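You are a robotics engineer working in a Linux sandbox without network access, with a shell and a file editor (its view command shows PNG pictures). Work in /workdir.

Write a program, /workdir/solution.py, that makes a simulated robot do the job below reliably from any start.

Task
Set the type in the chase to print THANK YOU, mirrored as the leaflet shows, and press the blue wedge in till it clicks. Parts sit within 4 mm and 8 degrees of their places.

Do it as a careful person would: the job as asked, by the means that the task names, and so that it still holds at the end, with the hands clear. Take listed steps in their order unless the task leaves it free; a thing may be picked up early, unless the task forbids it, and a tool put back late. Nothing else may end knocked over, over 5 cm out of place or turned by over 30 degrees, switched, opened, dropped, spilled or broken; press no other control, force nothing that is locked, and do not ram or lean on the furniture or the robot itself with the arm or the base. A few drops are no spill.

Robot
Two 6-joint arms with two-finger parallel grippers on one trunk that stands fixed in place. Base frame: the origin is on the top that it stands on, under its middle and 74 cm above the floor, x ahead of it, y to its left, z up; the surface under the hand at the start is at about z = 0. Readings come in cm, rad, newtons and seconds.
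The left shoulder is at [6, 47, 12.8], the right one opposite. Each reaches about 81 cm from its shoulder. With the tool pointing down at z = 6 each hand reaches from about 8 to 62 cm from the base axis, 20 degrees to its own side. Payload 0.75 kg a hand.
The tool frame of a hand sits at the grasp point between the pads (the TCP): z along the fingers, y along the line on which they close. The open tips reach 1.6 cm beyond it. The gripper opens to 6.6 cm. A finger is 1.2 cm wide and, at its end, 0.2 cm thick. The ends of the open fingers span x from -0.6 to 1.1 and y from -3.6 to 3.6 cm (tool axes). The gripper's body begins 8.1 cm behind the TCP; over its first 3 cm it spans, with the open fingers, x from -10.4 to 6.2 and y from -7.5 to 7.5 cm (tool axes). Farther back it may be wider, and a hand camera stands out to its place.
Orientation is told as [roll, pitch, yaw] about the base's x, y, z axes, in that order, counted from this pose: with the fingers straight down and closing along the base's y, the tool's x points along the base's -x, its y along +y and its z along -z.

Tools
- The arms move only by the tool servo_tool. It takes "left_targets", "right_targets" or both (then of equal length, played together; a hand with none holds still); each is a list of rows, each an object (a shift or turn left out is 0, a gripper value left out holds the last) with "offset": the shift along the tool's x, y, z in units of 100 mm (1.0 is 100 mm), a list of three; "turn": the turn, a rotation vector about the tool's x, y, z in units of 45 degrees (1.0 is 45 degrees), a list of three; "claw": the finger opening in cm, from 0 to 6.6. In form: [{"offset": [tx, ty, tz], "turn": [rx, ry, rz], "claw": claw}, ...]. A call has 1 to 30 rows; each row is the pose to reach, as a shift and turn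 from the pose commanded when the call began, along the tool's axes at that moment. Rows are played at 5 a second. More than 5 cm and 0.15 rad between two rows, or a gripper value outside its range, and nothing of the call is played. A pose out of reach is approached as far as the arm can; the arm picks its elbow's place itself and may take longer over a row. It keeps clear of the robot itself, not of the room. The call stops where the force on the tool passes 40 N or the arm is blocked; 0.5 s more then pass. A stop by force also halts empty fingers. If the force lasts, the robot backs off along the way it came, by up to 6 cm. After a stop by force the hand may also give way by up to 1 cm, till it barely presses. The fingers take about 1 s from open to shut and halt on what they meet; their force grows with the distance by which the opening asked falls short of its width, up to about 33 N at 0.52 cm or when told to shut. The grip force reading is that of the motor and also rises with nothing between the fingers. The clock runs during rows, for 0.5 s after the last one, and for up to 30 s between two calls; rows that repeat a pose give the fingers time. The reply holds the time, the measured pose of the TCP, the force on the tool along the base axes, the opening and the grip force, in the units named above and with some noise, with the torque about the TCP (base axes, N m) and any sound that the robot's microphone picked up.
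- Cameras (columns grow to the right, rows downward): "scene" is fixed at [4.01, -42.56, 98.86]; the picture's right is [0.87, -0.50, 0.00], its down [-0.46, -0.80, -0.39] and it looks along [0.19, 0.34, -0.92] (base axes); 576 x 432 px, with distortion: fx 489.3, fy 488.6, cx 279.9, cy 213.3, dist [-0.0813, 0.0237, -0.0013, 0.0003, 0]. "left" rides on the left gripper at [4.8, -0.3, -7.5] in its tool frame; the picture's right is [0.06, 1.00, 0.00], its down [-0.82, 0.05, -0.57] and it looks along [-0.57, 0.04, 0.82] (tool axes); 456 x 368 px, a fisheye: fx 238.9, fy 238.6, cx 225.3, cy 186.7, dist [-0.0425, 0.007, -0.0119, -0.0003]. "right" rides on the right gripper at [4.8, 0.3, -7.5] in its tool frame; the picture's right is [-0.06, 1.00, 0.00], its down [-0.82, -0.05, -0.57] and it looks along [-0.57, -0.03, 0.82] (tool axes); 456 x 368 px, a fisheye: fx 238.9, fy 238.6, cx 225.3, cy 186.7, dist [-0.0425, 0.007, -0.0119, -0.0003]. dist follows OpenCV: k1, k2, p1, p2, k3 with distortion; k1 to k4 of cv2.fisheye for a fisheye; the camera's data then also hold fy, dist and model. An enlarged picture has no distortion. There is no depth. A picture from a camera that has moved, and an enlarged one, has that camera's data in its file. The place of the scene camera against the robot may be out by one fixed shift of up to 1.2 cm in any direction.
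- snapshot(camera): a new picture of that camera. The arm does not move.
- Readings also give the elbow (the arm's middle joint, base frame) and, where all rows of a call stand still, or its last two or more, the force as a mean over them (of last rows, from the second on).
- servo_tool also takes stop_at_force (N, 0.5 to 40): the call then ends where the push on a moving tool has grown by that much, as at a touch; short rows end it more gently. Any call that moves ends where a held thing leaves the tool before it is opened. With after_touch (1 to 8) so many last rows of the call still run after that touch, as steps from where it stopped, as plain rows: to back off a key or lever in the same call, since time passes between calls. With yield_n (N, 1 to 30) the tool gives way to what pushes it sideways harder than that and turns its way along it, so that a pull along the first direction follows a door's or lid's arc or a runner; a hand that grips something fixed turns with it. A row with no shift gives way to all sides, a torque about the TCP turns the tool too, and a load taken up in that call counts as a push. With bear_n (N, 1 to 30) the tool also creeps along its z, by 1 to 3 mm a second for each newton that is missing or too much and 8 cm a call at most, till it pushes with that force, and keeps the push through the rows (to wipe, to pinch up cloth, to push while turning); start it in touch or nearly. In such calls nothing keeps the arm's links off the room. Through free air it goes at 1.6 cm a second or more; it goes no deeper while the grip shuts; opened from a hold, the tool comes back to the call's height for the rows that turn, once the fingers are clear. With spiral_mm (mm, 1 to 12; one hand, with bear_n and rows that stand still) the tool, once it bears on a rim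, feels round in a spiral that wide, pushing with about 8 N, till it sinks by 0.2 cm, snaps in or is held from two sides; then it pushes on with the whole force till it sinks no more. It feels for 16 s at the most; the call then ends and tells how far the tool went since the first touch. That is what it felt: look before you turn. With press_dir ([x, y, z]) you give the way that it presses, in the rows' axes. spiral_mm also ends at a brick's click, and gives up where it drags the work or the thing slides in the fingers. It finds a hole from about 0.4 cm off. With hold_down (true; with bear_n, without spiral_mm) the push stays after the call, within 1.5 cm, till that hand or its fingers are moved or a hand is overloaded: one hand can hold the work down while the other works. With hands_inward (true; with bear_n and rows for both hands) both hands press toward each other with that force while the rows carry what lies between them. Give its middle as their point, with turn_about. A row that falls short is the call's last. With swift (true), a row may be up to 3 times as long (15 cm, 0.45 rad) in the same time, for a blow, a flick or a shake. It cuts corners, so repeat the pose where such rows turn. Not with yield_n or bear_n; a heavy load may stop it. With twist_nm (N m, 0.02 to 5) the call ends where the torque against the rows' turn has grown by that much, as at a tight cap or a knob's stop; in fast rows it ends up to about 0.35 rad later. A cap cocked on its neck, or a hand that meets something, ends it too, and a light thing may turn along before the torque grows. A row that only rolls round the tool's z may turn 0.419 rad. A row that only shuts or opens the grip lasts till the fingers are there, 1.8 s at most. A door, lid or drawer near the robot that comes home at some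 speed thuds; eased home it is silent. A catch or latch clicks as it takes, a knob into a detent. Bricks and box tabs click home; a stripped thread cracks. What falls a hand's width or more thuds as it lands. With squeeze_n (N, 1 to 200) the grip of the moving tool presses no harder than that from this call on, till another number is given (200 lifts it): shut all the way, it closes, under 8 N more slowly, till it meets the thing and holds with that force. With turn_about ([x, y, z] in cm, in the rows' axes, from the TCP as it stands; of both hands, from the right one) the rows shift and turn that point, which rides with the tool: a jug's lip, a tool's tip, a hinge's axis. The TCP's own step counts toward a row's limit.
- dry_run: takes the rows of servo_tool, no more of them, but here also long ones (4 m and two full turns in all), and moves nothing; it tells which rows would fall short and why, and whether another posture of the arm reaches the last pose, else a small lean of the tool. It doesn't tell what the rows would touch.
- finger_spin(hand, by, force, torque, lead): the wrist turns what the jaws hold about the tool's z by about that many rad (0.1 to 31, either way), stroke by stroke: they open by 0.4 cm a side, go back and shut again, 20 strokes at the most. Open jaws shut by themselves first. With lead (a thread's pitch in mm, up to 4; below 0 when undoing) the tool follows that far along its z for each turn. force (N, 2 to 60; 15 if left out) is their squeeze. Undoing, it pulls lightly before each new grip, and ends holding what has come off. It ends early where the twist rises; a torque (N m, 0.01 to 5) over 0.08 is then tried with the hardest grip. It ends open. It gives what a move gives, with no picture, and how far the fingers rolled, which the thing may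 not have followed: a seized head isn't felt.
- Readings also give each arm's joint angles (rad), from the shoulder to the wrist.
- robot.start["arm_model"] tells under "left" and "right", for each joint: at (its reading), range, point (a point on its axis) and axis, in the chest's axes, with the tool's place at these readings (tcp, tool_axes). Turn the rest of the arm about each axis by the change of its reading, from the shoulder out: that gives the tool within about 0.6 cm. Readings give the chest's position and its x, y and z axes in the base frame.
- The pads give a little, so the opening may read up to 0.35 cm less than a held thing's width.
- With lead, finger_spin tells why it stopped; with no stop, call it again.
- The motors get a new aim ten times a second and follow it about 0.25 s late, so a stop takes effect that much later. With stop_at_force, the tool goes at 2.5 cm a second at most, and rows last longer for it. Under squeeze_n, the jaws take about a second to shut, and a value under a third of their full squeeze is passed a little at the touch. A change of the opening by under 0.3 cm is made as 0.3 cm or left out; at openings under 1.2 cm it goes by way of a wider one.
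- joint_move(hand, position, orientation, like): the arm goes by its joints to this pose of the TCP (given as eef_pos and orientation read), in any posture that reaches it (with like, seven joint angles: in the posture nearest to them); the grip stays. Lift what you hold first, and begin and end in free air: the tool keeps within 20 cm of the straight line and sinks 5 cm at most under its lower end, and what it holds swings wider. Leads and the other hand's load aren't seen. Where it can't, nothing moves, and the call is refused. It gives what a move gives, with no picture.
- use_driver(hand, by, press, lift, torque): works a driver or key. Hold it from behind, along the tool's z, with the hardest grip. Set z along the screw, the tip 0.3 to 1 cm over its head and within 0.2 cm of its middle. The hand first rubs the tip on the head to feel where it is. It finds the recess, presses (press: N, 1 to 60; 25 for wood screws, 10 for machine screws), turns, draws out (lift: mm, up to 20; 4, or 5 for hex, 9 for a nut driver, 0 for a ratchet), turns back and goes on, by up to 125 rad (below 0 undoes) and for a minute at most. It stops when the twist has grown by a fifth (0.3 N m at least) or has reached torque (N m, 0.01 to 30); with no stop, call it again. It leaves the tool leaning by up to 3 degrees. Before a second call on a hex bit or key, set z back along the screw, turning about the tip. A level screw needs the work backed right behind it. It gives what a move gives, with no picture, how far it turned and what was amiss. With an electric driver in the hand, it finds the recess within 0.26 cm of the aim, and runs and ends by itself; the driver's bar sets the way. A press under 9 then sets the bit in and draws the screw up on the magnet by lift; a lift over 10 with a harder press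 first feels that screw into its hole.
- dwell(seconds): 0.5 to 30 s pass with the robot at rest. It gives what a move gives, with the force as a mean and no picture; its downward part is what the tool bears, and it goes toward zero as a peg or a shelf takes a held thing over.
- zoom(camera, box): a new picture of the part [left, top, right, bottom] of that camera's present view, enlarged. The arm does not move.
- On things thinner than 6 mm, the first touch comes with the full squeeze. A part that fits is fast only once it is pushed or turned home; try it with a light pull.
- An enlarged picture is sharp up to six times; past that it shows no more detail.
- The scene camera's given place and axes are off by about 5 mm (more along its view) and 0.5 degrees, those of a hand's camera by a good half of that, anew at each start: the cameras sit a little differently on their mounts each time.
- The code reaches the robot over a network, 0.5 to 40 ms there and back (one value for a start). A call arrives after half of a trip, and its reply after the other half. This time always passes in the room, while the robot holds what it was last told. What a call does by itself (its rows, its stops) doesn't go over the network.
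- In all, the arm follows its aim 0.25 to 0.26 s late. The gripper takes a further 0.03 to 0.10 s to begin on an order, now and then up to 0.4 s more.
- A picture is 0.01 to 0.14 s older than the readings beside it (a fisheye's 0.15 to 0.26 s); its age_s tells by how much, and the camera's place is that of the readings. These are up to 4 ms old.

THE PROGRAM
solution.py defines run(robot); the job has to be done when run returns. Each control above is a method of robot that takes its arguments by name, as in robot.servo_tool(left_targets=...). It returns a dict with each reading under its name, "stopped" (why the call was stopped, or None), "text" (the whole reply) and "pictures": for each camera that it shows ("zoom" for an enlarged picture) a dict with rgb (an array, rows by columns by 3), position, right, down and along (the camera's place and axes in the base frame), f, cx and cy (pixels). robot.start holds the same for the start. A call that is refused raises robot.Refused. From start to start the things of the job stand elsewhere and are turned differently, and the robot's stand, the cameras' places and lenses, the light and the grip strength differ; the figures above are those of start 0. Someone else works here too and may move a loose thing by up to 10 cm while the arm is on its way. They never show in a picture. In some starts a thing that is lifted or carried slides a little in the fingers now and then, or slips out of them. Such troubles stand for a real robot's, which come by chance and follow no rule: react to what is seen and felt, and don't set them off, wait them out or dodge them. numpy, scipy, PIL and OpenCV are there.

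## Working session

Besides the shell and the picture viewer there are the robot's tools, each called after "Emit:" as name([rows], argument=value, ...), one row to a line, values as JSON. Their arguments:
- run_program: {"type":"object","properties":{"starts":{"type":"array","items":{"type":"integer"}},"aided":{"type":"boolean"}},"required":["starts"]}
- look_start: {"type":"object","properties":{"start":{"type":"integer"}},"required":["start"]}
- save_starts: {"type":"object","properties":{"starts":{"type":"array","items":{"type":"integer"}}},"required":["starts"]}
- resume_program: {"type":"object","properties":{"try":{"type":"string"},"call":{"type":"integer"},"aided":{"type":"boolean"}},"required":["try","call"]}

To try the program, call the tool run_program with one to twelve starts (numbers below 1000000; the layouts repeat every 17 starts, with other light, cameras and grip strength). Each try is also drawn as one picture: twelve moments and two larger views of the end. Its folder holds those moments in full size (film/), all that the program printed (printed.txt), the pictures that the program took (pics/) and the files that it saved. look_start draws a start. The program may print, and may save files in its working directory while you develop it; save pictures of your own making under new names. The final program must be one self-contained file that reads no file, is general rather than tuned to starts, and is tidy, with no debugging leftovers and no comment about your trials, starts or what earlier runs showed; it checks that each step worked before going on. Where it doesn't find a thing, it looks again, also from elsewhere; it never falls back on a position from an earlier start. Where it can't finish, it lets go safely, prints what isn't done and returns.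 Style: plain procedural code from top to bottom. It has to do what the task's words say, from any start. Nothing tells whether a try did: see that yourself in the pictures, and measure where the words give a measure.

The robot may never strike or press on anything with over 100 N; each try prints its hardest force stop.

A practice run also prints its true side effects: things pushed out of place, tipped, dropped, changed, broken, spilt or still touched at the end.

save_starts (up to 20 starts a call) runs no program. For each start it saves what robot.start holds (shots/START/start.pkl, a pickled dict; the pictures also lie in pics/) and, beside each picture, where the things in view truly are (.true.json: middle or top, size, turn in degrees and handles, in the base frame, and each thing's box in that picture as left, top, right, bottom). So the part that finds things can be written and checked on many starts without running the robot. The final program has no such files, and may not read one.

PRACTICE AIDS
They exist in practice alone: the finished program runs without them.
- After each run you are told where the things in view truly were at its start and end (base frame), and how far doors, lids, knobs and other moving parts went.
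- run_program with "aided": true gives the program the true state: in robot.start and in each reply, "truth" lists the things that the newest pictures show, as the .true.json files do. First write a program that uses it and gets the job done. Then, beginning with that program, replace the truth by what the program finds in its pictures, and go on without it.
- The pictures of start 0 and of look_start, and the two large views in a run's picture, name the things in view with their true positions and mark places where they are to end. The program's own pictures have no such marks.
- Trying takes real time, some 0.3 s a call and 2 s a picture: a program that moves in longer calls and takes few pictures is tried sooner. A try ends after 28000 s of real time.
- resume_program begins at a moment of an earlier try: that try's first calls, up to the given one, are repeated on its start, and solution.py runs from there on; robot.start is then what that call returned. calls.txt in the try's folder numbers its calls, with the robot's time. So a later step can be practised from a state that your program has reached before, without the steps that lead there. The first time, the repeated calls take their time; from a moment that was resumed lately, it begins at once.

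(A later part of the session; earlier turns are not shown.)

Emit:
run_program(starts=[0,1], aided=true)

```text
start 0: the program ran to its end; ended at 1150 s after 641 calls; force stops 0; side effects: none; picture: runs/016_start0/film.png
truly, at the start (base frame, cm): letter t type block middle [29.5, 12.3, 2.0], turned 176.0 degrees; letter h type block middle [30.7, -48.4, 2.0], turned -157.0 degrees; letter a type block middle [42.0, -49.3, 2.0], turned -153.0 degrees; letter n type block middle [34.2, 6.2, 2.0], turned -92.0 degrees; letter k type block middle [17.6, -10.9, 1.7], turned -68.0 degrees; heart type block middle [49.3, -43.0, 1.2], turned 112.0 degrees; letter y type block middle [17.7, 9.9, 1.7], turned -90.0 degrees; letter o type block middle [27.9, 6.1, 2.0], turned 138.0 degrees; letter u type block middle [41.8, 5.9, 2.0], turned -4.0 degrees; heart type block middle [19.2, -21.7, 2.0], turned 90.0 degrees; walnut spacing bar middle [36.9, -36.5, 1.6], turned -107.0 degrees; blue locking wedge middle [42.3, -38.0, 2.4], turned -92.0 degrees; steel chase middle [29.3, -18.0, 1.6], turned -90.0 degrees; type project board middle [32.5, -18.0, 0.4], turned -90.0 degrees; letter l type block middle [29.2, -31.5, 2.0], turned -176.0 degrees; type setting leaflet middle [60.6, -19.2, 13.3], turned -93.0 degrees
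truly, at the end (base frame, cm): letter t type block middle [33.2, -23.0, 2.3], turned -90.0 degrees; letter h type block middle [33.2, -20.7, 2.3], turned -90.0 degrees; letter a type block middle [33.2, -18.3, 2.3], turned -90.0 degrees; letter n type block middle [33.2, -15.9, 2.3], turned 90.0 degrees; letter k type block middle [33.2, -13.4, 2.3], turned -90.0 degrees; heart type block middle [28.5, -13.5, 2.3], turned -90.0 degrees; letter y type block middle [28.5, -20.4, 2.3], turned -90.0 degrees; letter o type block middle [28.5, -18.0, 2.3], turned -90.0 degrees; letter u type block middle [28.5, -15.8, 2.3], turned -90.0 degrees; heart type block middle [28.5, -22.8, 2.3], turned -90.0 degrees; walnut spacing bar middle [30.9, -18.1, 1.9], turned 90.0 degrees; blue locking wedge middle [26.2, -18.1, 2.7], turned 90.0 degrees; letter e type block middle [23.0, -43.9, 2.0], turned 1.0 degrees; letter l type block middle [29.2, -31.5, 2.0], turned -176.0 degrees; steel chase middle [29.3, -18.1, 1.6], turned -90.0 degrees; type project board middle [32.5, -18.0, 0.4], turned -90.0 degrees
THANK YOU is set and the wedge has clicked in
real time 889 cpu 103

start 1: the program ran to its end; ended at 1378 s after 771 calls; force stops 0; side effects: none; picture: runs/016_start1/film.png
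truly, at the start (base frame, cm): letter t type block middle [17.7, 11.0, 1.7], turned 58.0 degrees; letter h type block middle [20.0, -43.5, 2.0], turned 1.0 degrees; letter a type block middle [36.0, -47.6, 1.3], turned -36.0 degrees; letter n type block middle [18.8, -6.3, 2.0], turned 144.0 degrees; letter k type block middle [24.0, -32.7, 2.0], turned 48.0 degrees; heart type block middle [44.4, -42.9, 2.0], turned 62.0 degrees; letter y type block middle [18.9, 4.8, 2.0], turned -171.0 degrees; letter o type block middle [35.1, 6.7, 2.0], turned 127.0 degrees; letter u type block middle [35.9, 13.5, 2.0], turned 52.0 degrees; heart type block middle [27.0, 16.0, 2.0], turned 2.0 degrees; walnut spacing bar middle [37.7, -31.6, 1.6], turned -97.0 degrees; blue locking wedge middle [46.8, -26.9, 1.6], turned 75.0 degrees; steel chase middle [29.3, -13.0, 1.6], turned -90.0 degrees; type project board middle [32.5, -13.0, 0.4], turned -90.0 degrees; letter l type block middle [29.2, -26.5, 2.0], turned -176.0 degrees; letter v type block middle [23.0, 0.5, 2.0], turned -86.0 degrees
truly, at the end (base frame, cm): letter t type block middle [33.2, -18.0, 2.3], turned -90.0 degrees; letter h type block middle [33.2, -15.7, 2.3], turned -90.0 degrees; letter a type block middle [33.2, -13.3, 2.3], turned -90.0 degrees; letter n type block middle [33.2, -10.8, 2.3], turned -90.0 degrees; letter k type block middle [33.2, -8.4, 2.3], turned -90.0 degrees; heart type block middle [28.6, -17.8, 2.3], turned -90.0 degrees; letter y type block middle [28.6, -15.3, 2.3], turned -90.0 degrees; letter o type block middle [28.6, -13.0, 2.3], turned -90.0 degrees; letter u type block middle [28.6, -10.8, 2.3], turned -90.0 degrees; heart type block middle [28.6, -8.4, 2.3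], turned -90.0 degrees; walnut spacing bar middle [30.9, -13.1, 1.9], turned 90.0 degrees; blue locking wedge middle [26.2, -13.1, 2.7], turned -90.0 degrees; letter e type block middle [23.0, -38.9, 2.0], turned 1.0 degrees; letter l type block middle [29.2, -26.5, 2.0], turned -176.0 degrees
setting the A: the part has been moved
setting the N: the N has slid in the fingers
setting the N: the N has slid in the fingers
setting the O: the block sits too deep in the fingers
setting the wedge: no way to move the wedge
THANK YOU is set and the wedge has clicked in
real time 1072 cpu 124
```

View /workdir/runs/016_start0/film.png

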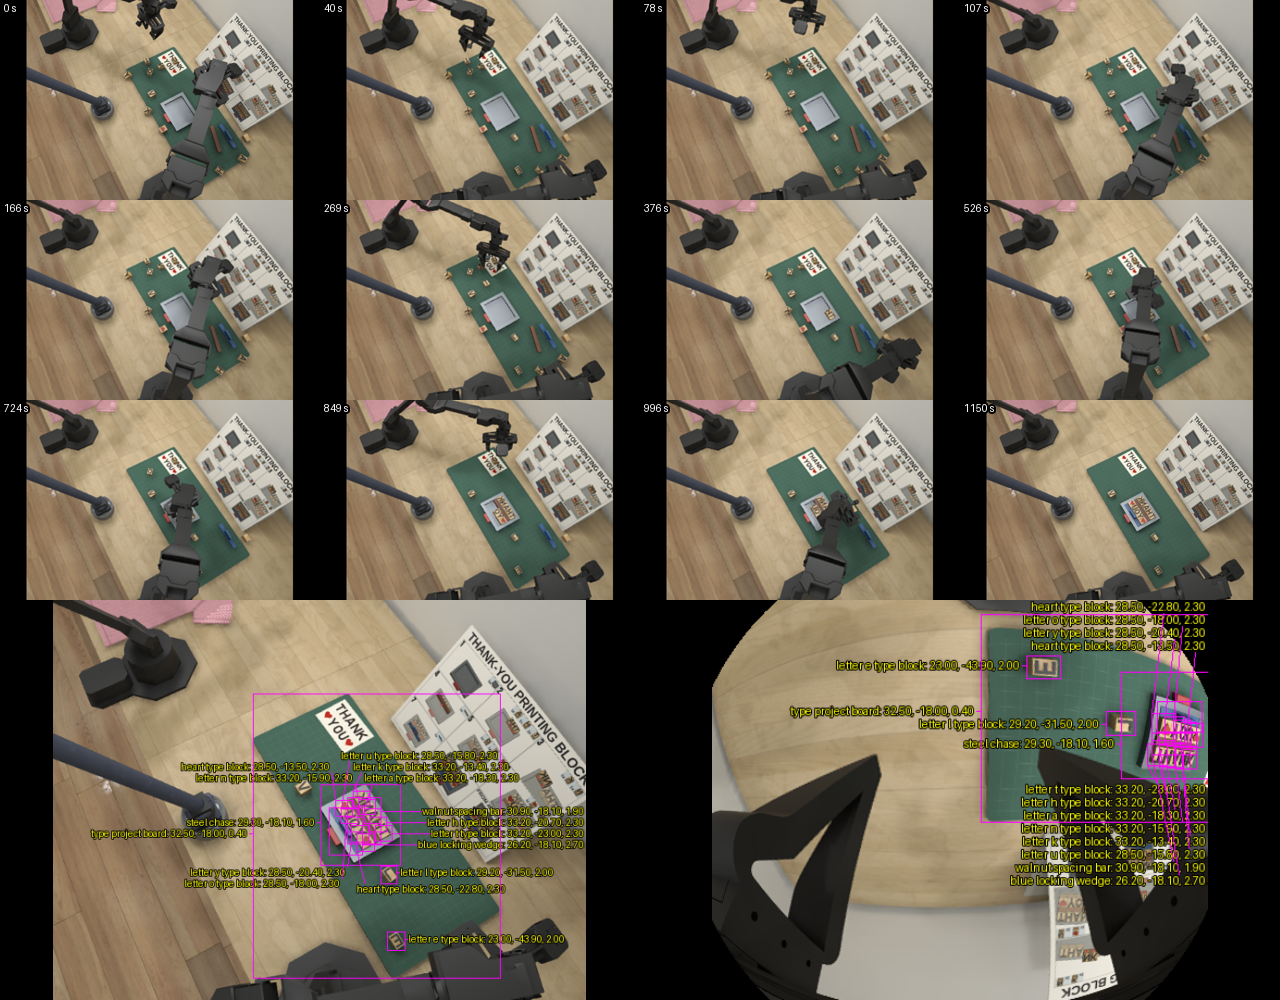

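```bash
cd /workdir && cut -c1-230 runs/016_start1/log.txt | grep -v "^.*reply: \[''\]" | head -220
```

```text
[67|c18|p11] left 9 of 9 errors [-1.82 -0.   -0.01  5.56 -0.74  2.06  0.07 -0.17  0.05 -0.23  0.03 -0.03] [-0.1   0.1  -0.07  0.    0.  ] cast [-0.01  0.05] offset [ 0.17 -0.96]
[162|c43|p26] right 9 of 9 errors [ 1.07 -0.13 -0.35 -3.4   0.73  0.11 -0.25 -0.3   0.13 -0.12  0.    0.  ] [-0.28  0.08  0.1   0.3  -0.1 ] cast [0.   0.02] offset [ 0. -0.]
[206|c56|p35] found [('chase', [30.0, -13.0], 0), ('wedge', [46.0, -27.0], 90), ('bar', [38.0, -32.0], 0), ('H', [20.0, -44.0], 0), ('T', [18.0, 11.0], 19), ('blank', [36.0, -48.0], 89), ('N', [19.0, -7.0], 0), ('heart', [45.0, -4
[206|c56|p35] CHECKPOINT 0_0 call 124
[255|c62|p37] inspected T -> T e0.71 p0.98 i0.87 f2.0
[255|c62|p37]     est T [17.81 10.57  1.84] yaw 56.7 lean 21.9 | true [17.87 10.54  1.7 ] 58.0 22 [0.0, 3.5] err [-0.06  0.03  0.14]
[269|c66|p38] pick T right tilt 10 w2.2 e0.78 p1.00 i0.95 [0.06 0.08 0.01]
[275|c69|p38]    closed 2.07 miss [-0.32  0.11 -0.03  0.07  0.09  0.05]
[282|c71|p38] put T at [ 43.67 -14.46] tilt 19, left 0
[290|c75|p38] CHECKPOINT 0_1 call 150
[297|c77|p40] inspected T -> T e0.76 p0.83 i0.88 f2.0
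[297|c77|p40]     est T [ 43.72 -14.47   1.94] yaw -0.1 lean 0.0 | true [ 43.77 -14.56   2.  ] 0.0 0 [0.8, 3.1] err [-0.05  0.09 -0.06]
[303|c78|p41] pick T right tilt 0 w3.0 e0.82 p0.99 i0.89 [0.01 0.05 0.02]
[309|c81|p41]    closed 2.88 miss [ 0.26  0.15 -0.18  0.   -0.1   0.05]
[317|c84|p42]    in hand kept 1.20/1.16 e0.72 p0.99 i0.81 [-0.03 -0.39  0.03  0.01 -0.   -0.02]
[317|c84|p42]     est T [ 33.12 -17.81   5.86] yaw -89.7 lean 0.5 | true [ 33.17 -17.86   5.8 ] -90.0 0 [4.6, 7.0] err [-0.05  0.05  0.06]
[324|c87|p42]    led to [-0.35 -0.35  0.1 ] now [-0.17 -0.25  0.05] [ 0.1  -0.25  0.21] F [0.3 0.  7.6]
[326|c88|p42]    led to [ 0.2  -0.03  0.1 ] now [-0.04 -0.06  0.15] [0.12 0.43 0.23] F [ 7.4 11.7 -2.8]
[336|c93|p44] review chase e0.75 [ 0.02 -0.01 -0.01 -0.  ]
[336|c93|p44]     T(-0.04 -0.06 0 e70 p95 i91)
[336|c93|p44] CHECKPOINT 1_0 call 180
[348|c96|p46] inspected H -> H e0.67 p0.98 i0.75 f2.0
[348|c96|p46]     est H [ 20.09 -43.89   1.93] yaw -179.2 lean 0.0 | true [ 20.17 -43.96   2.  ] 1.0 0 [0.8, 3.1] err [-0.07  0.07 -0.07]
[348|c96|p46] dry run (row 10: the arm would meet the robot's body; short by 0.4 cm and 0.0 rad; no clear posture reaches 
[348|c96|p46] dry run (row 10: the arm would meet the robot's body; short by 1.1 cm and 0.0 rad; no clear posture reaches 
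[351|c97|p47] pick H right tilt 17 w3.0 e0.79 p0.99 i0.84 [0.04 0.01 0.02]
[357|c100|p47]    closed 2.88 miss [ 0.13 -0.41  0.03  0.05 -0.05 -0.02]
[367|c103|p47] put H at [ 30.67 -41.46] tilt 18, left 0
[375|c107|p47] CHECKPOINT 1_1 call 203
[382|c109|p49] inspected H -> H e0.78 p0.99 i0.76 f2.0
[382|c109|p49]     est H [ 30.73 -41.54   1.89] yaw 179.7 lean 0.0 | true [ 30.77 -41.66   2.  ] 180.0 0 [0.8, 3.1] err [-0.04  0.12 -0.11]
[386|c110|p50] pick H right tilt 0 w3.0 e0.78 p0.99 i0.85 [-0.   -0.04  0.02]
[392|c113|p50]    closed 2.88 miss [-0.18 -0.02 -0.17 -0.02  0.    0.02]
[408|c117|p51]    in hand kept 1.11/1.11 e0.67 p0.98 i0.83 [-0.05 -0.19  0.02  0.02 -0.02 -0.07]
[408|c117|p51]     est H [ 33.01 -15.71   5.74] yaw -90.1 lean 0.4 | true [ 33.07 -15.76   5.7 ] -90.0 0 [4.6, 6.9] err [-0.06  0.05  0.04]
[414|c119|p51]    led to [-0.4  -0.35  0.11] now [-0.54 -0.42  0.21] [-0.15  0.11  0.2 ] F [1.2 2.3 4.8]
[416|c120|p51]    led to [ 0.2  -0.03  0.11] now [-0.01 -0.07  0.12] [-0.08  0.38  0.17] F [ 7.8 11.7 -3.5]
[429|c125|p53] review chase e0.75 [ 0.05 -0.02  0.01  0.  ]
[429|c125|p53]     T(0.01 -0.06 0 e70 p96 i90) H(0.01 -0.02 -1 e67 p98 i88)
[429|c125|p53] CHECKPOINT 2_0 call 233
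[441|c128|p55] inspected blank -> A e0.62 p0.96 i0.65 f1.0
[441|c128|p55]     est A [ 36.04 -47.99   1.25] yaw 73.5 lean 90.0 | true [ 36.17 -48.06   1.3 ] -36.0 90 [0.0, 2.5] err [-0.13  0.07 -0.05]
[446|c129|p56] pick A right tilt 45 w3.0 e0.75 p0.95 i0.50 [ 0.01 -0.   -0.01]
[446|c129|p56] LOST A [ 36.07 -47.9    1.25]
[446|c129|p56] TROUBLE the part has been moved
[449|c130|p56] CHECKPOINT 2_1 call 244
[465|c134|p60] searched: [('chase', [30.0, -13.0]), ('wedge', [46.0, -27.0]), ('bar', [38.0, -32.0]), ('N', [19.0, -7.0]), ('heart', [45.0, -43.0]), ('U', [36.0, 13.0]), ('O', [35.0, 6.0]), ('Y', [19.0, 4.0]), ('E', [23.0, -39.0])
[482|c137|p62] inspected blank -> A e0.60 p0.96 i0.64 f1.0
[482|c137|p62]     est A [ 36.05 -47.93   1.22] yaw 74.3 lean 90.0 | true [ 36.17 -48.06   1.3 ] -36.0 90 [0.0, 2.5] err [-0.11  0.13 -0.08]
[488|c138|p63] pick A right tilt 45 w3.0 e0.75 p0.94 i0.51 [ 0.03 -0.04  0.  ]
[494|c141|p63]    closed 2.88 miss [ 0.19 -0.12  0.28 -0.   -0.06  0.05]
[504|c144|p63] put A at [ 31.67 -42.46] tilt 45, left 0
[512|c148|p63] CHECKPOINT 2_2 call 277
[520|c150|p65] inspected A -> A e0.79 p0.97 i0.78 f2.0
[520|c150|p65]     est A [ 31.5  -42.53   1.91] yaw 30.0 lean 0.0 | true [ 31.57 -42.56   2.  ] 29.0 0 [0.8, 3.1] err [-0.06  0.03 -0.09]
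[524|c151|p66] pick A right tilt 0 w3.0 e0.84 p0.99 i0.86 [-0.01 -0.    0.04]
[530|c154|p66]    closed 2.88 miss [-0.08  0.23  0.46 -0.02  0.03  0.03]
[542|c157|p67]    in hand kept 1.04/1.06 e0.73 p0.94 i0.65 [ 0.05  0.24 -0.24  0.08 -0.01 -0.07]
[542|c157|p67]     est A [ 33.04 -13.37   5.97] yaw -90.0 lean 0.3 | true [ 33.07 -13.46   6.  ] -90.0 0 [4.8, 7.2] err [-0.02  0.09 -0.03]
[547|c159|p67]    led to [-0.36 -0.35  0.11] now [-0.39 -0.37  0.1 ] [ 0.13 -0.23  0.15] F [0.8 1.5 3.5]
[549|c160|p67]    led to [ 0.2  -0.03  0.11] now [-0.07 -0.11  0.05] [0.08 0.66 0.33] F [ 7.5 11.7 -3.5]
[564|c166|p69] review chase e0.73 [-0.14  0.09  0.03  0.  ]
[564|c166|p69]     T(-0.01 -0.09 0 e69 p96 i90) H(0.03 -0.12 0 e63 p98 i87) A(-0.03 -0.15 -0 e68 p94 i89)
[564|c166|p69] CHECKPOINT 3_0 call 307
[570|c168|p71] inspected N -> N e0.70 p0.95 i0.89 f2.0
[570|c168|p71]     est N [19.02 -6.6   1.96] yaw 143.7 lean 0.0 | true [18.97 -6.76  2.  ] 144.0 0 [0.8, 3.1] err [ 0.05  0.16 -0.04]
[574|c169|p72] pick N right tilt 0 w3.0 e0.75 p0.96 i0.91 [ 0.05 -0.01  0.03]
[580|c172|p72]    closed 2.88 miss [ 0.21 -0.01  0.41  0.   -0.05 -0.  ]
[589|c175|p73]    in hand kept 0.83/0.82 e0.67 p0.92 i0.49 [-0.11  0.02  0.26  0.04 -0.01  0.03]
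[589|c175|p73] TROUBLE the N has slid in the fingers
[596|c177|p73] put N at [ 43.67 -14.46] tilt 0, left 0
[603|c181|p73] CHECKPOINT 3_1 call 331
[611|c183|p75] inspected N -> N e0.77 p0.97 i0.90 f2.0
[611|c183|p75]     est N [ 44.14 -14.51   1.9 ] yaw 2.2 lean 0.0 | true [ 44.17 -14.56   2.  ] 2.0 0 [0.8, 3.1] err [-0.02  0.05 -0.1 ]
[615|c184|p76] pick N right tilt 0 w3.0 e0.79 p0.99 i0.82 [ 0.02 -0.05  0.  ]
[621|c187|p76]    closed 2.88 miss [ 0.11 -0.28 -0.4  -0.15 -0.11  0.07]
[629|c190|p77]    in hand kept 0.74/0.75 e0.66 p0.91 i0.44 [-0.04  0.09 -0.05 -0.05  0.01 -0.01]
[629|c190|p77] TROUBLE the N has slid in the fingers
[636|c192|p77] put N at [ 43.67 -14.46] tilt 0, left 0
[643|c196|p77] CHECKPOINT 3_2 call 355
[651|c198|p79] inspected N -> N e0.76 p0.98 i0.87 f2.0
[651|c198|p79]     est N [ 43.67 -14.55   1.87] yaw 0.1 lean 0.0 | true [ 43.67 -14.66   2.  ] 0.0 0 [0.8, 3.1] err [ 0.01  0.11 -0.13]
[655|c199|p80] pick N right tilt 0 w3.0 e0.80 p0.99 i0.82 [-0.01 -0.05  0.01]
[661|c202|p80]    closed 2.88 miss [ 0.12 -0.   -0.19 -0.   -0.01 -0.06]
[669|c205|p81]    in hand kept 0.77/0.76 e0.63 p0.94 i0.50 [ 0.04 -1.05  0.06 -0.09  0.    0.04]
[669|c205|p81]     est N [ 33.12 -10.67   5.72] yaw -90.0 lean 1.2 | true [ 33.07 -10.76   5.8 ] -90.0 0 [4.6, 6.9] err [ 0.05  0.09 -0.08]
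[674|c207|p81]    led to [-0.38 -0.35  0.1 ] now [-0.39 -0.43 -0.01] [ 0.14 -0.08 -0.31] F [1.6 1.6 4. ]
[677|c208|p81]    led to [ 0.2  -0.03  0.1 ] now [-0.01 -0.13  0.18] [-0.1   0.39  0.33] F [ 8.2 13.7 -2.4]
[691|c214|p83] review chase e0.73 [-0.06 -0.01 -0.02  0.  ]
[691|c214|p83]     T(-0.02 -0.09 0 e69 p96 i90) H(0.02 -0.13 0 e63 p98 i87) A(-0.03 -0.17 0 e70 p94 i90) N(-0.01 -0.09 -0 e69 p94 i87)
[691|c214|p83] CHECKPOINT 4_0 call 385
[702|c217|p85] inspected K -> K e0.73 p0.99 i0.78 f2.0
[702|c217|p85]     est K [ 24.18 -33.07   1.94] yaw 47.9 lean 0.0 | true [ 24.17 -33.16   2.  ] 48.0 0 [0.8, 3.1] err [ 0.02  0.09 -0.06]
[705|c218|p86] pick K right tilt 0 w3.0 e0.78 p0.99 i0.78 [-0.04 -0.02  0.01]
[711|c221|p86]    closed 2.88 miss [-0.09 -0.08 -0.28  0.   -0.01  0.01]
[721|c224|p87]    in hand kept 1.09/1.12 e0.69 p0.95 i0.80 [-0.03  1.35  0.05 -0.1   0.   -0.11]
[721|c224|p87]     est K [33.1  -8.6   5.92] yaw -90.2 lean 1.2 | true [33.07 -8.66  6.  ] -90.0 0 [4.8, 7.1] err [ 0.03  0.06 -0.08]
[728|c226|p87]    led to [ 0.1  -0.35  0.18] now [-0.01 -0.51  0.19] [-0.01  0.1   0.42] F [0.9 2.3 3.7]
[730|c227|p87]    led to [0.05 0.1  0.18] now [-0.05 -0.09  0.22] [-0.02  0.08  0.4 ] F [ -9.7 -10.5  -0.4]
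[744|c232|p89] review chase e0.74 [ 0.05 -0.01 -0.   -0.  ]
[744|c232|p89]     T(0.00 -0.11 -0 e67 p97 i90) H(-0.07 -0.14 0 e67 p99 i82) A(-0.01 -0.16 0 e68 p98 i90) N(0.03 -0.06 0 e67 p98 i88) K(0.05 -0.06 0 e63 p97 i88)
[744|c232|p89] CHECKPOINT 5_0 call 415
[753|c234|p91] inspected bar -> bar e0.68 p0.86 i0.00 f0.0
[753|c234|p91]     est bar [ 37.82 -32.     1.61] yaw 82.8 lean 0.0 | true [ 37.87 -32.06   1.6 ] -97.0 0 [0.8, 2.4] err [-0.04  0.06  0.01]
[757|c235|p92] pick bar right tilt 0 w1.6 e0.78 p0.99 i0.00 [ 0.03  0.04 -0.01]
[764|c238|p92]    closed 1.47 miss [ 0.14  0.14 -0.4   0.06 -0.09  0.03]
[774|c241|p94]    in hand kept 0.63/0.63 e0.73 p0.82 i0.00 [ 0.03 -0.17 -0.09  0.04  0.   -0.07]
[774|c241|p94]     est bar [ 29.94 -13.16   5.99] yaw -89.8 lean 5.1 | true [ 29.97 -13.26   5.9 ] 90.0 5 [4.6, 7.3] err [-0.02  0.09  0.09]
[782|c244|p94]    led to [-0.03 -1.12  0.12] now [-0.11 -1.12  0.14] [ 0.05  0.19 -0.07] F [-5.  -7.5  2.2]
[795|c249|p96] review chase e0.71 [-0.03  0.   -0.05  0.  ]
[795|c249|p96]     T(-0.00 -0.11 -0 e69 p96 i89) H(0.04 -0.12 -0 e65 p98 i87) A(-0.02 -0.04 0 e70 p94 i90) N(0.01 -0.03 0 e71 p95 i86) K(0.01 -0.05 0 e61 p92 i88) bar(-0.17 -1.06 0 e70 p93 i0)
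[795|c249|p96] CHECKPOINT 6_0 call 445
[806|c252|p98] inspected heart -> heart e0.70 p0.99 i0.92 f2.0
[806|c252|p98]     est heart [ 44.5  -43.34   1.94] yaw 61.7 lean 0.0 | true [ 44.57 -43.36   2.  ] 62.0 0 [0.8, 3.1] err [-0.06  0.02 -0.06]
[812|c253|p99] pick heart right tilt 0 w3.0 e0.83 p0.99 i0.93 [-0.05  0.04  0.01]
[818|c256|p99]    closed 2.88 miss [-0.02  0.06  0.24 -0.01 -0.04 -0.09]
[830|c259|p100]    in hand kept 1.24/1.20 e0.70 p0.99 i0.92 [-0.04 -0.27  0.14 -0.01 -0.   -0.03]
[830|c259|p100]     est heart [ 27.6  -17.91   5.7 ] yaw -90.2 lean 0.2 | true [ 27.57 -18.06   5.6 ] -90.0 0 [4.4, 6.8] err [0.04 0.14 0.1 ]
[835|c261|p100]    led to [-0.35 -1.4   0.58] now [-0.47 -1.45  0.55] [-0.08  0.17  0.33] F [1.8 2.1 3.8]
[838|c262|p100]    led to [ 0.2  -0.03  0.58] now [-0.06 -0.1   0.53] [0.25 0.15 0.31] F [ 5.4 12.1 -3.6]
[849|c267|p102] review chase e0.70 [0.18 0.01 0.01 0.  ]
[849|c267|p102]     T(-0.02 -0.07 0 e64 p87 i90) H(0.03 -0.06 0 e58 p89 i87) A(-0.03 -0.05 0 e63 p84 i89) N(0.01 -0.04 0 e64 p85 i85) K(0.03 -0.04 -0 e54 p80 i84) bar(-0.09 -0.05 -0 e75 p87 i0) heart(-0.05 -0.23 -1 e73 p97 i96)
[849|c267|p102] CHECKPOINT 7_0 call 475
[857|c269|p104] inspected Y -> Y e0.73 p0.94 i0.88 f2.0
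[857|c269|p104]     est Y [19.12  4.47  1.97] yaw -171.4 lean 0.0 | true [19.07  4.34  2.  ] -171.0 0 [0.8, 3.1] err [ 0.05  0.13 -0.03]
[861|c270|p105] pick Y right tilt 0 w3.0 e0.71 p0.90 i0.79 [-0.02 -0.    0.02]
[867|c273|p105]    closed 2.88 miss [-0.25  0.03  0.21 -0.03  0.   -0.04]
[875|c276|p106]    in hand kept 0.96/0.98 e0.72 p0.88 i0.60 [ 0.15 -0.28  0.02 -0.02  0.01  0.02]
[875|c276|p106]     est Y [ 28.36 -15.29   5.61] yaw -90.1 lean 0.4 | true [ 28.37 -15.46   5.7 ] -90.0 0 [4.5, 6.8] err [-0.    0.17 -0.09]
[881|c279|p106]    led to [-0.42 -0.4   0.49] now [-0.38 -0.28  0.49] [0.08 0.07 0.19] F [1.2 2.5 4.3]
[884|c280|p106]    led to [ 0.2  -0.03  0.49] now [-0.09 -0.12  0.52] [0.   0.11 0.14] F [ 5.4 12.3 -2.2]
[896|c285|p108] review chase e0.72 [-0.13  0.01 -0.01 -0.  ]
[896|c285|p108]     T(-0.01 -0.06 0 e70 p95 i91) H(-0.06 -0.07 -0 e67 p94 i84) A(-0.02 -0.06 0 e72 p91 i89) N(0.00 -0.05 0 e73 p93 i87) K(0.00 -0.05 -0 e61 p88 i87) bar(0.00 -0.04 -0 e74 p91 i0) heart(-0.00 -0.21 -0 e77 p98 i97) Y
[896|c285|p108] CHECKPOINT 8_0 call 505
[913|c289|p110] inspected O -> O e0.68 p0.96 i0.79 f2.0
[913|c289|p110]     est O [35.21  6.25  1.88] yaw -53.7 lean 0.0 | true [35.27  6.24  2.  ] 127.0 0 [0.8, 3.1] err [-0.06  0.01 -0.12]
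[917|c290|p111] pick O left tilt 0 w2.2 e0.79 p0.99 i0.87 [0.05 0.04 0.05]
[923|c293|p111]    closed 2.12 miss [-0.15  0.14 -0.05  0.15 -0.02  0.14]
[929|c295|p111] put O at [31.67  1.54] tilt 0, left 0
[937|c299|p111] CHECKPOINT 8_1 call 526
[946|c301|p113] inspected O -> O e0.73 p0.82 i0.83 f2.0
[946|c301|p113]     est O [31.66  1.57  1.89] yaw 0.8 lean 0.0 | true [31.67  1.54  2.  ] -179.0 0 [0.8, 3.1] err [-0.    0.03 -0.11]
[959|c305|p114] pick O right tilt 0 w3.0 e0.79 p0.99 i0.89 [0.04 0.1  0.04]
[966|c308|p114]    closed 2.88 miss [-0.21 -0.24  0.41  0.11  0.15 -0.27]
[973|c310|p115]    in hand kept 1.18/1.17 e0.72 p1.00 i0.80 [ 0.02 -0.38 -0.03  0.09  0.   -0.08]
[973|c310|p115]     est O [ 28.54 -12.92   5.83] yaw -90.0 lean 0.5 | true [ 28.57 -13.06   5.8 ] 90.0 0 [4.6, 6.9] err [-0.03  0.14  0.03]
[973|c310|p115] TROUBLE the block sits too deep in the fingers
[978|c311|p115] put O at [31.67  1.54] tilt 1, left 0
[985|c315|p115] CHECKPOINT 8_2 call 551
[994|c318|p117] inspected O -> O e0.77 p0.98 i0.84 f2.0
[994|c318|p117]     est O [31.76  1.44  1.9 ] yaw -178.9 lean 0.0 | true [31.77  1.34  2.  ] -179.0 0 [0.8, 3.1] err [-0.   0.1 -0.1]
[1000|c319|p118] pick O right tilt 0 w3.0 e0.81 p0.99 i0.87 [-0.05 -0.01  0.04]
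[1006|c322|p118]    closed 2.88 miss [ 0.48  0.23  0.   -0.1  -0.19  0.22]
[1014|c325|p119]    in hand kept 0.94/0.95 e0.71 p0.97 i0.57 [ 0.13 -0.26 -0.14 -0.06  0.02 -0.02]
[1014|c325|p119]     est O [ 28.57 -12.87   6.04] yaw -89.9 lean 0.4 | true [ 28.57 -12.96   6.  ] -90.0 1 [4.8, 7.2] err [0.   0.09 0.04]
[1019|c327|p119]    led to [-0.42 -0.4   0.27] now [-0.48 -0.34  0.32] [-0.02  0.22 -0.1 ] F [0.9 0.6 3.7]
[1021|c328|p119]    led to [ 0.2  -0.03  0.27] now [-0.02 -0.14  0.34] [-0.06  0.14  0.25] F [ 5.2 11.5 -2.5]
[1034|c333|p121] review chase e0.72 [ 0.   -0.02 -0.01  0.  ]
[1034|c333|p121]     T(-0.01 -0.06 -0 e70 p92 i90) H(0.03 -0.06 -0 e65 p92 i87) A(-0.02 -0.05 -0 e72 p88 i90) N(0.00 -0.05 0 e74 p91 i86) K(0.00 -0.05 -0 e61 p87 i88) bar(-0.04 -0.04 -0 e72 p91 i0) heart(-0.00 -0.21 0 e72 p98 i96)
[1034|c333|p121] CHECKPOINT 9_0 call 581
[1049|c337|p123] inspected U -> U e0.70 p0.96 i0.83 f2.0
[1049|c337|p123]     est U [36.1  13.05  1.98] yaw 52.5 lean 0.0 | true [36.07 13.04  2.  ] 52.0 0 [0.8, 3.1] err [ 0.03  0.01 -0.02]
[1053|c338|p124] pick U left tilt 0 w2.2 e0.75 p0.99 i0.91 [-0.03  0.09 -0.01]
[1059|c341|p124]    closed 2.05 miss [-0.   -0.01  0.24 -0.    0.18  0.04]
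[1064|c343|p124] put U at [31.67  1.54] tilt 0, left 0
[1072|c347|p124] CHECKPOINT 9_1 call 602
[1081|c349|p126] inspected U -> U e0.76 p0.89 i0.78 f2.0
[1081|c349|p126]     est U [31.75  1.55  1.86] yaw 0.1 lean 0.0 | true [31.77  1.54  2.  ] 0.0 0 [0.8, 3.1] err [-0.02  0.   -0.14]
[1094|c353|p127] pick U right tilt 0 w3.0 e0.79 p0.99 i0.86 [0.04 0.15 0.02]
[1100|c356|p127]    closed 2.88 miss [-0.12  0.04 -0.14 -0.01  0.07  0.06]
[1107|c358|p128]    in hand SLID 1.08/1.18 e0.74 p0.97 i0.78 [-0.6   2.06  0.38  0.    0.   -0.34]
[1107|c358|p128]     est U [ 28.47 -10.76   6.04] yaw -90.4 lean 2.4 | true [ 28.47 -10.86   6.  ] -90.0 0 [4.8, 7.2] err [-0.    0.1   0.04]
[1112|c360|p128]    led to [-0.43 -0.39  0.78] now [-0.52 -0.41  0.81] [ 0.05  0.12 -0.02] F [0.9 1.8 3.6]
[1115|c361|p128]    led to [ 0.2  -0.03  0.78] now [-0.01 -0.08  0.73] [ 0.01 -0.02 -0.  ] F [ 5.6 12.7 -1.5]
[1126|c366|p130] review chase e0.73 [ 0.08 -0.03 -0.01  0.  ]
[1126|c366|p130]     T(-0.01 -0.07 0 e70 p90 i90) H(0.03 -0.06 0 e66 p87 i88) A(-0.02 -0.04 0 e71 p82 i89) N(0.01 -0.06 -0 e71 p83 i85) K(0.03 -0.06 -0 e59 p83 i84) bar(-0.04 -0.04 -0 e75 p88 i0) heart(-0.01 -0.21 0 e73 p89 i96) Y
[1126|c366|p130] CHECKPOINT 10_0 call 633
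[1142|c370|p132] inspected heart -> heart e0.77 p0.81 i0.94 f2.0
[1142|c370|p132]     est heart [27.18 15.61  1.97] yaw 2.0 lean 0.0 | true [27.17 15.54  2.  ] 2.0 0 [0.8, 3.1] err [ 0.01  0.07 -0.03]
[1146|c371|p133] pick heart left tilt 0 w2.5 e0.85 p0.99 i0.94 [-0.04 -0.03  0.02]
[1152|c374|p133]    closed 2.35 miss [ 0.   -0.2   0.04  0.01 -0.01  0.01]
[1158|c376|p133] put heart at [31.67  1.54] tilt 0, left 0
[1165|c380|p133] CHECKPOINT 10_1 call 654
[1175|c382|p135] inspected heart -> heart e0.75 p0.81 i0.93 f2.0
[1175|c382|p135]     est heart [31.62  1.44  1.9 ] yaw -0.2 lean 0.0 | true [31.67  1.44  2.  ] 0.0 0 [0.8, 3.1] err [-0.05  0.   -0.1 ]
[1188|c386|p136] pick heart right tilt 0 w3.0 e0.81 p0.99 i0.95 [0.03 0.15 0.03]
[1194|c389|p136]    closed 2.88 miss [-0.23 -0.17 -0.18 -0.06  0.02 -0.13]
[1201|c391|p137]    in hand kept 1.24/1.23 e0.70 p0.97 i0.92 [-0.05 -0.37 -0.01  0.08 -0.   -0.06]
[1201|c391|p137]     est heart [28.48 -8.34  5.76] yaw -90.0 lean 0.3 | true [28.57 -8.46  5.7 ] -90.0 0 [4.5, 6.9] err [-0.09  0.12  0.06]
[1208|c393|p137]    led to [ 0.1  -0.38  0.66] now [-0.07 -0.46  0.87] [-0.07  0.83 -0.09] F [1.8 1.5 4.6]
[1210|c394|p137]    led to [0.05 0.1  0.66] now [-0.05 -0.05  0.85] [-0.1   0.28  0.38] F [-6.8 -7.5  1. ]
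[1222|c399|p139] review chase e0.73 [-0.04  0.02  0.   -0.  ]
[1222|c399|p139]     T(-0.00 -0.09 0 e70 p93 i91) H(0.04 -0.08 -0 e67 p94 i88) A(-0.02 -0.07 0 e73 p90 i89) N(0.02 -0.06 -0 e73 p92 i85) K(0.01 -0.07 -0 e59 p83 i86) bar(0.01 -0.09 -0 e74 p89 i0) heart(-0.00 -0.22 -0 e75 p97 i97) 
[1222|c399|p139] CHECKPOINT 11_0 call 685
[1230|c401|p141] inspected wedge -> wedge e0.65 p0.86 i0.00 f0.0
[1230|c401|p141]     est wedge [ 46.93 -27.29   1.4 ] yaw 73.3 lean 87.2 | true [ 46.97 -27.36   1.6 ] 75.0 90 [0.8, 2.4] err [-0.04  0.07 -0.2 ]
[1230|c401|p141] TROUBLE no way to move the wedge
[1230|c401|p141] CHECKPOINT 11_1 call 691
[1238|c403|p143] inspected wedge -> wedge e0.64 p0.85 i0.00 f0.0
[1238|c403|p143]     est wedge [ 46.92 -27.3    1.6 ] yaw 75.1 lean 90.0 | true [ 46.97 -27.36   1.6 ] 75.0 90 [0.8, 2.4] err [-0.04  0.06 -0.  ]
[1242|c404|p144] pick wedge right tilt 17 w3.2 e0.65 p0.84 i0.00 [-0.05  0.03 -0.01]
[1248|c407|p144]    closed 3.08 miss [ 0.03 -0.21  0.26 -0.01 -0.05 -0.07]
[1259|c410|p144] put wedge at [ 43.57 -26.46] tilt 17, left 0
[1267|c414|p144] CHECKPOINT 11_2 call 711
[1272|c416|p146] inspected wedge -> wedge e0.65 p0.97 i0.00 f0.0
[1272|c416|p146]     est wedge [ 41.91 -26.57   1.55] yaw -92.3 lean 86.9 | true [ 41.97 -26.56   1.6 ] -90.0 90 [0.8, 2.4] err [-0.05 -0.01 -0.05]
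[1280|c418|p147] pick wedge right tilt 45 w4.4 e0.60 p0.93 i0.00 [0.11 0.24 0.02]
[1286|c421|p147]    closed 4.3 miss [ 0.14 -0.02 -0.1  -0.06 -0.01  0.03]
[1299|c425|p147] put wedge at [ 41.67 -33.46] tilt 42, left 0
[1306|c429|p147] CHECKPOINT 11_3 call 733
[1320|c433|p149] inspected wedge -> wedge e0.71 p0.85 i0.00 f0.0
[1320|c433|p149]     est wedge [ 41.62 -33.58   2.39] yaw 91.6 lean 0.0 | true [ 41.67 -33.56   2.4 ] 92.0 0 [0.8, 4.0] err [-0.05 -0.02 -0.01]
[1324|c434|p150] pick wedge right tilt 0 w4.4 e0.72 p0.93 i0.00 [0.03 0.01 0.  ]
[1330|c437|p150]    closed 4.28 miss [ 0.35 -0.14 -0.13 -0.09 -0.08  0.02]
[1340|c440|p152]    in hand SLID 0.89/1.03 e0.63 p0.82 i0.00 [ 0.42 -5.49  0.59 -0.22  0.   -0.1 ]
[1340|c440|p152]     est wedge [ 26.4  -12.86   7.02] yaw -90.1 lean 8.3 | true [ 26.47 -12.96   6.9 ] -90.0 6 [4.7, 9.1] err [-0.07  0.1   0.12]
[1349|c443|p152]    led to [-0.03 -0.15  0.12] now [-0.2  -0.12  0.44] [ 0.25  0.14 -0.04] F [-4.4 -9.4  4.6]
[1350|c444|p152]    led to [-0.08 -0.1  -0.3 ] now [-0.2  -0.02  0.21] [ 0.35  0.49 -0.2 ] F [-2.2  0.4 15.8]
[1352|c445|p152]    led to [-0.08 -0.1  -0.55] now [-0.22 -0.01  0.19] [ 0.34  0.66 -0.18] F [-5.5 -3.6 17.5]
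[1355|c446|p152]   reply: ['heard: snap']
```

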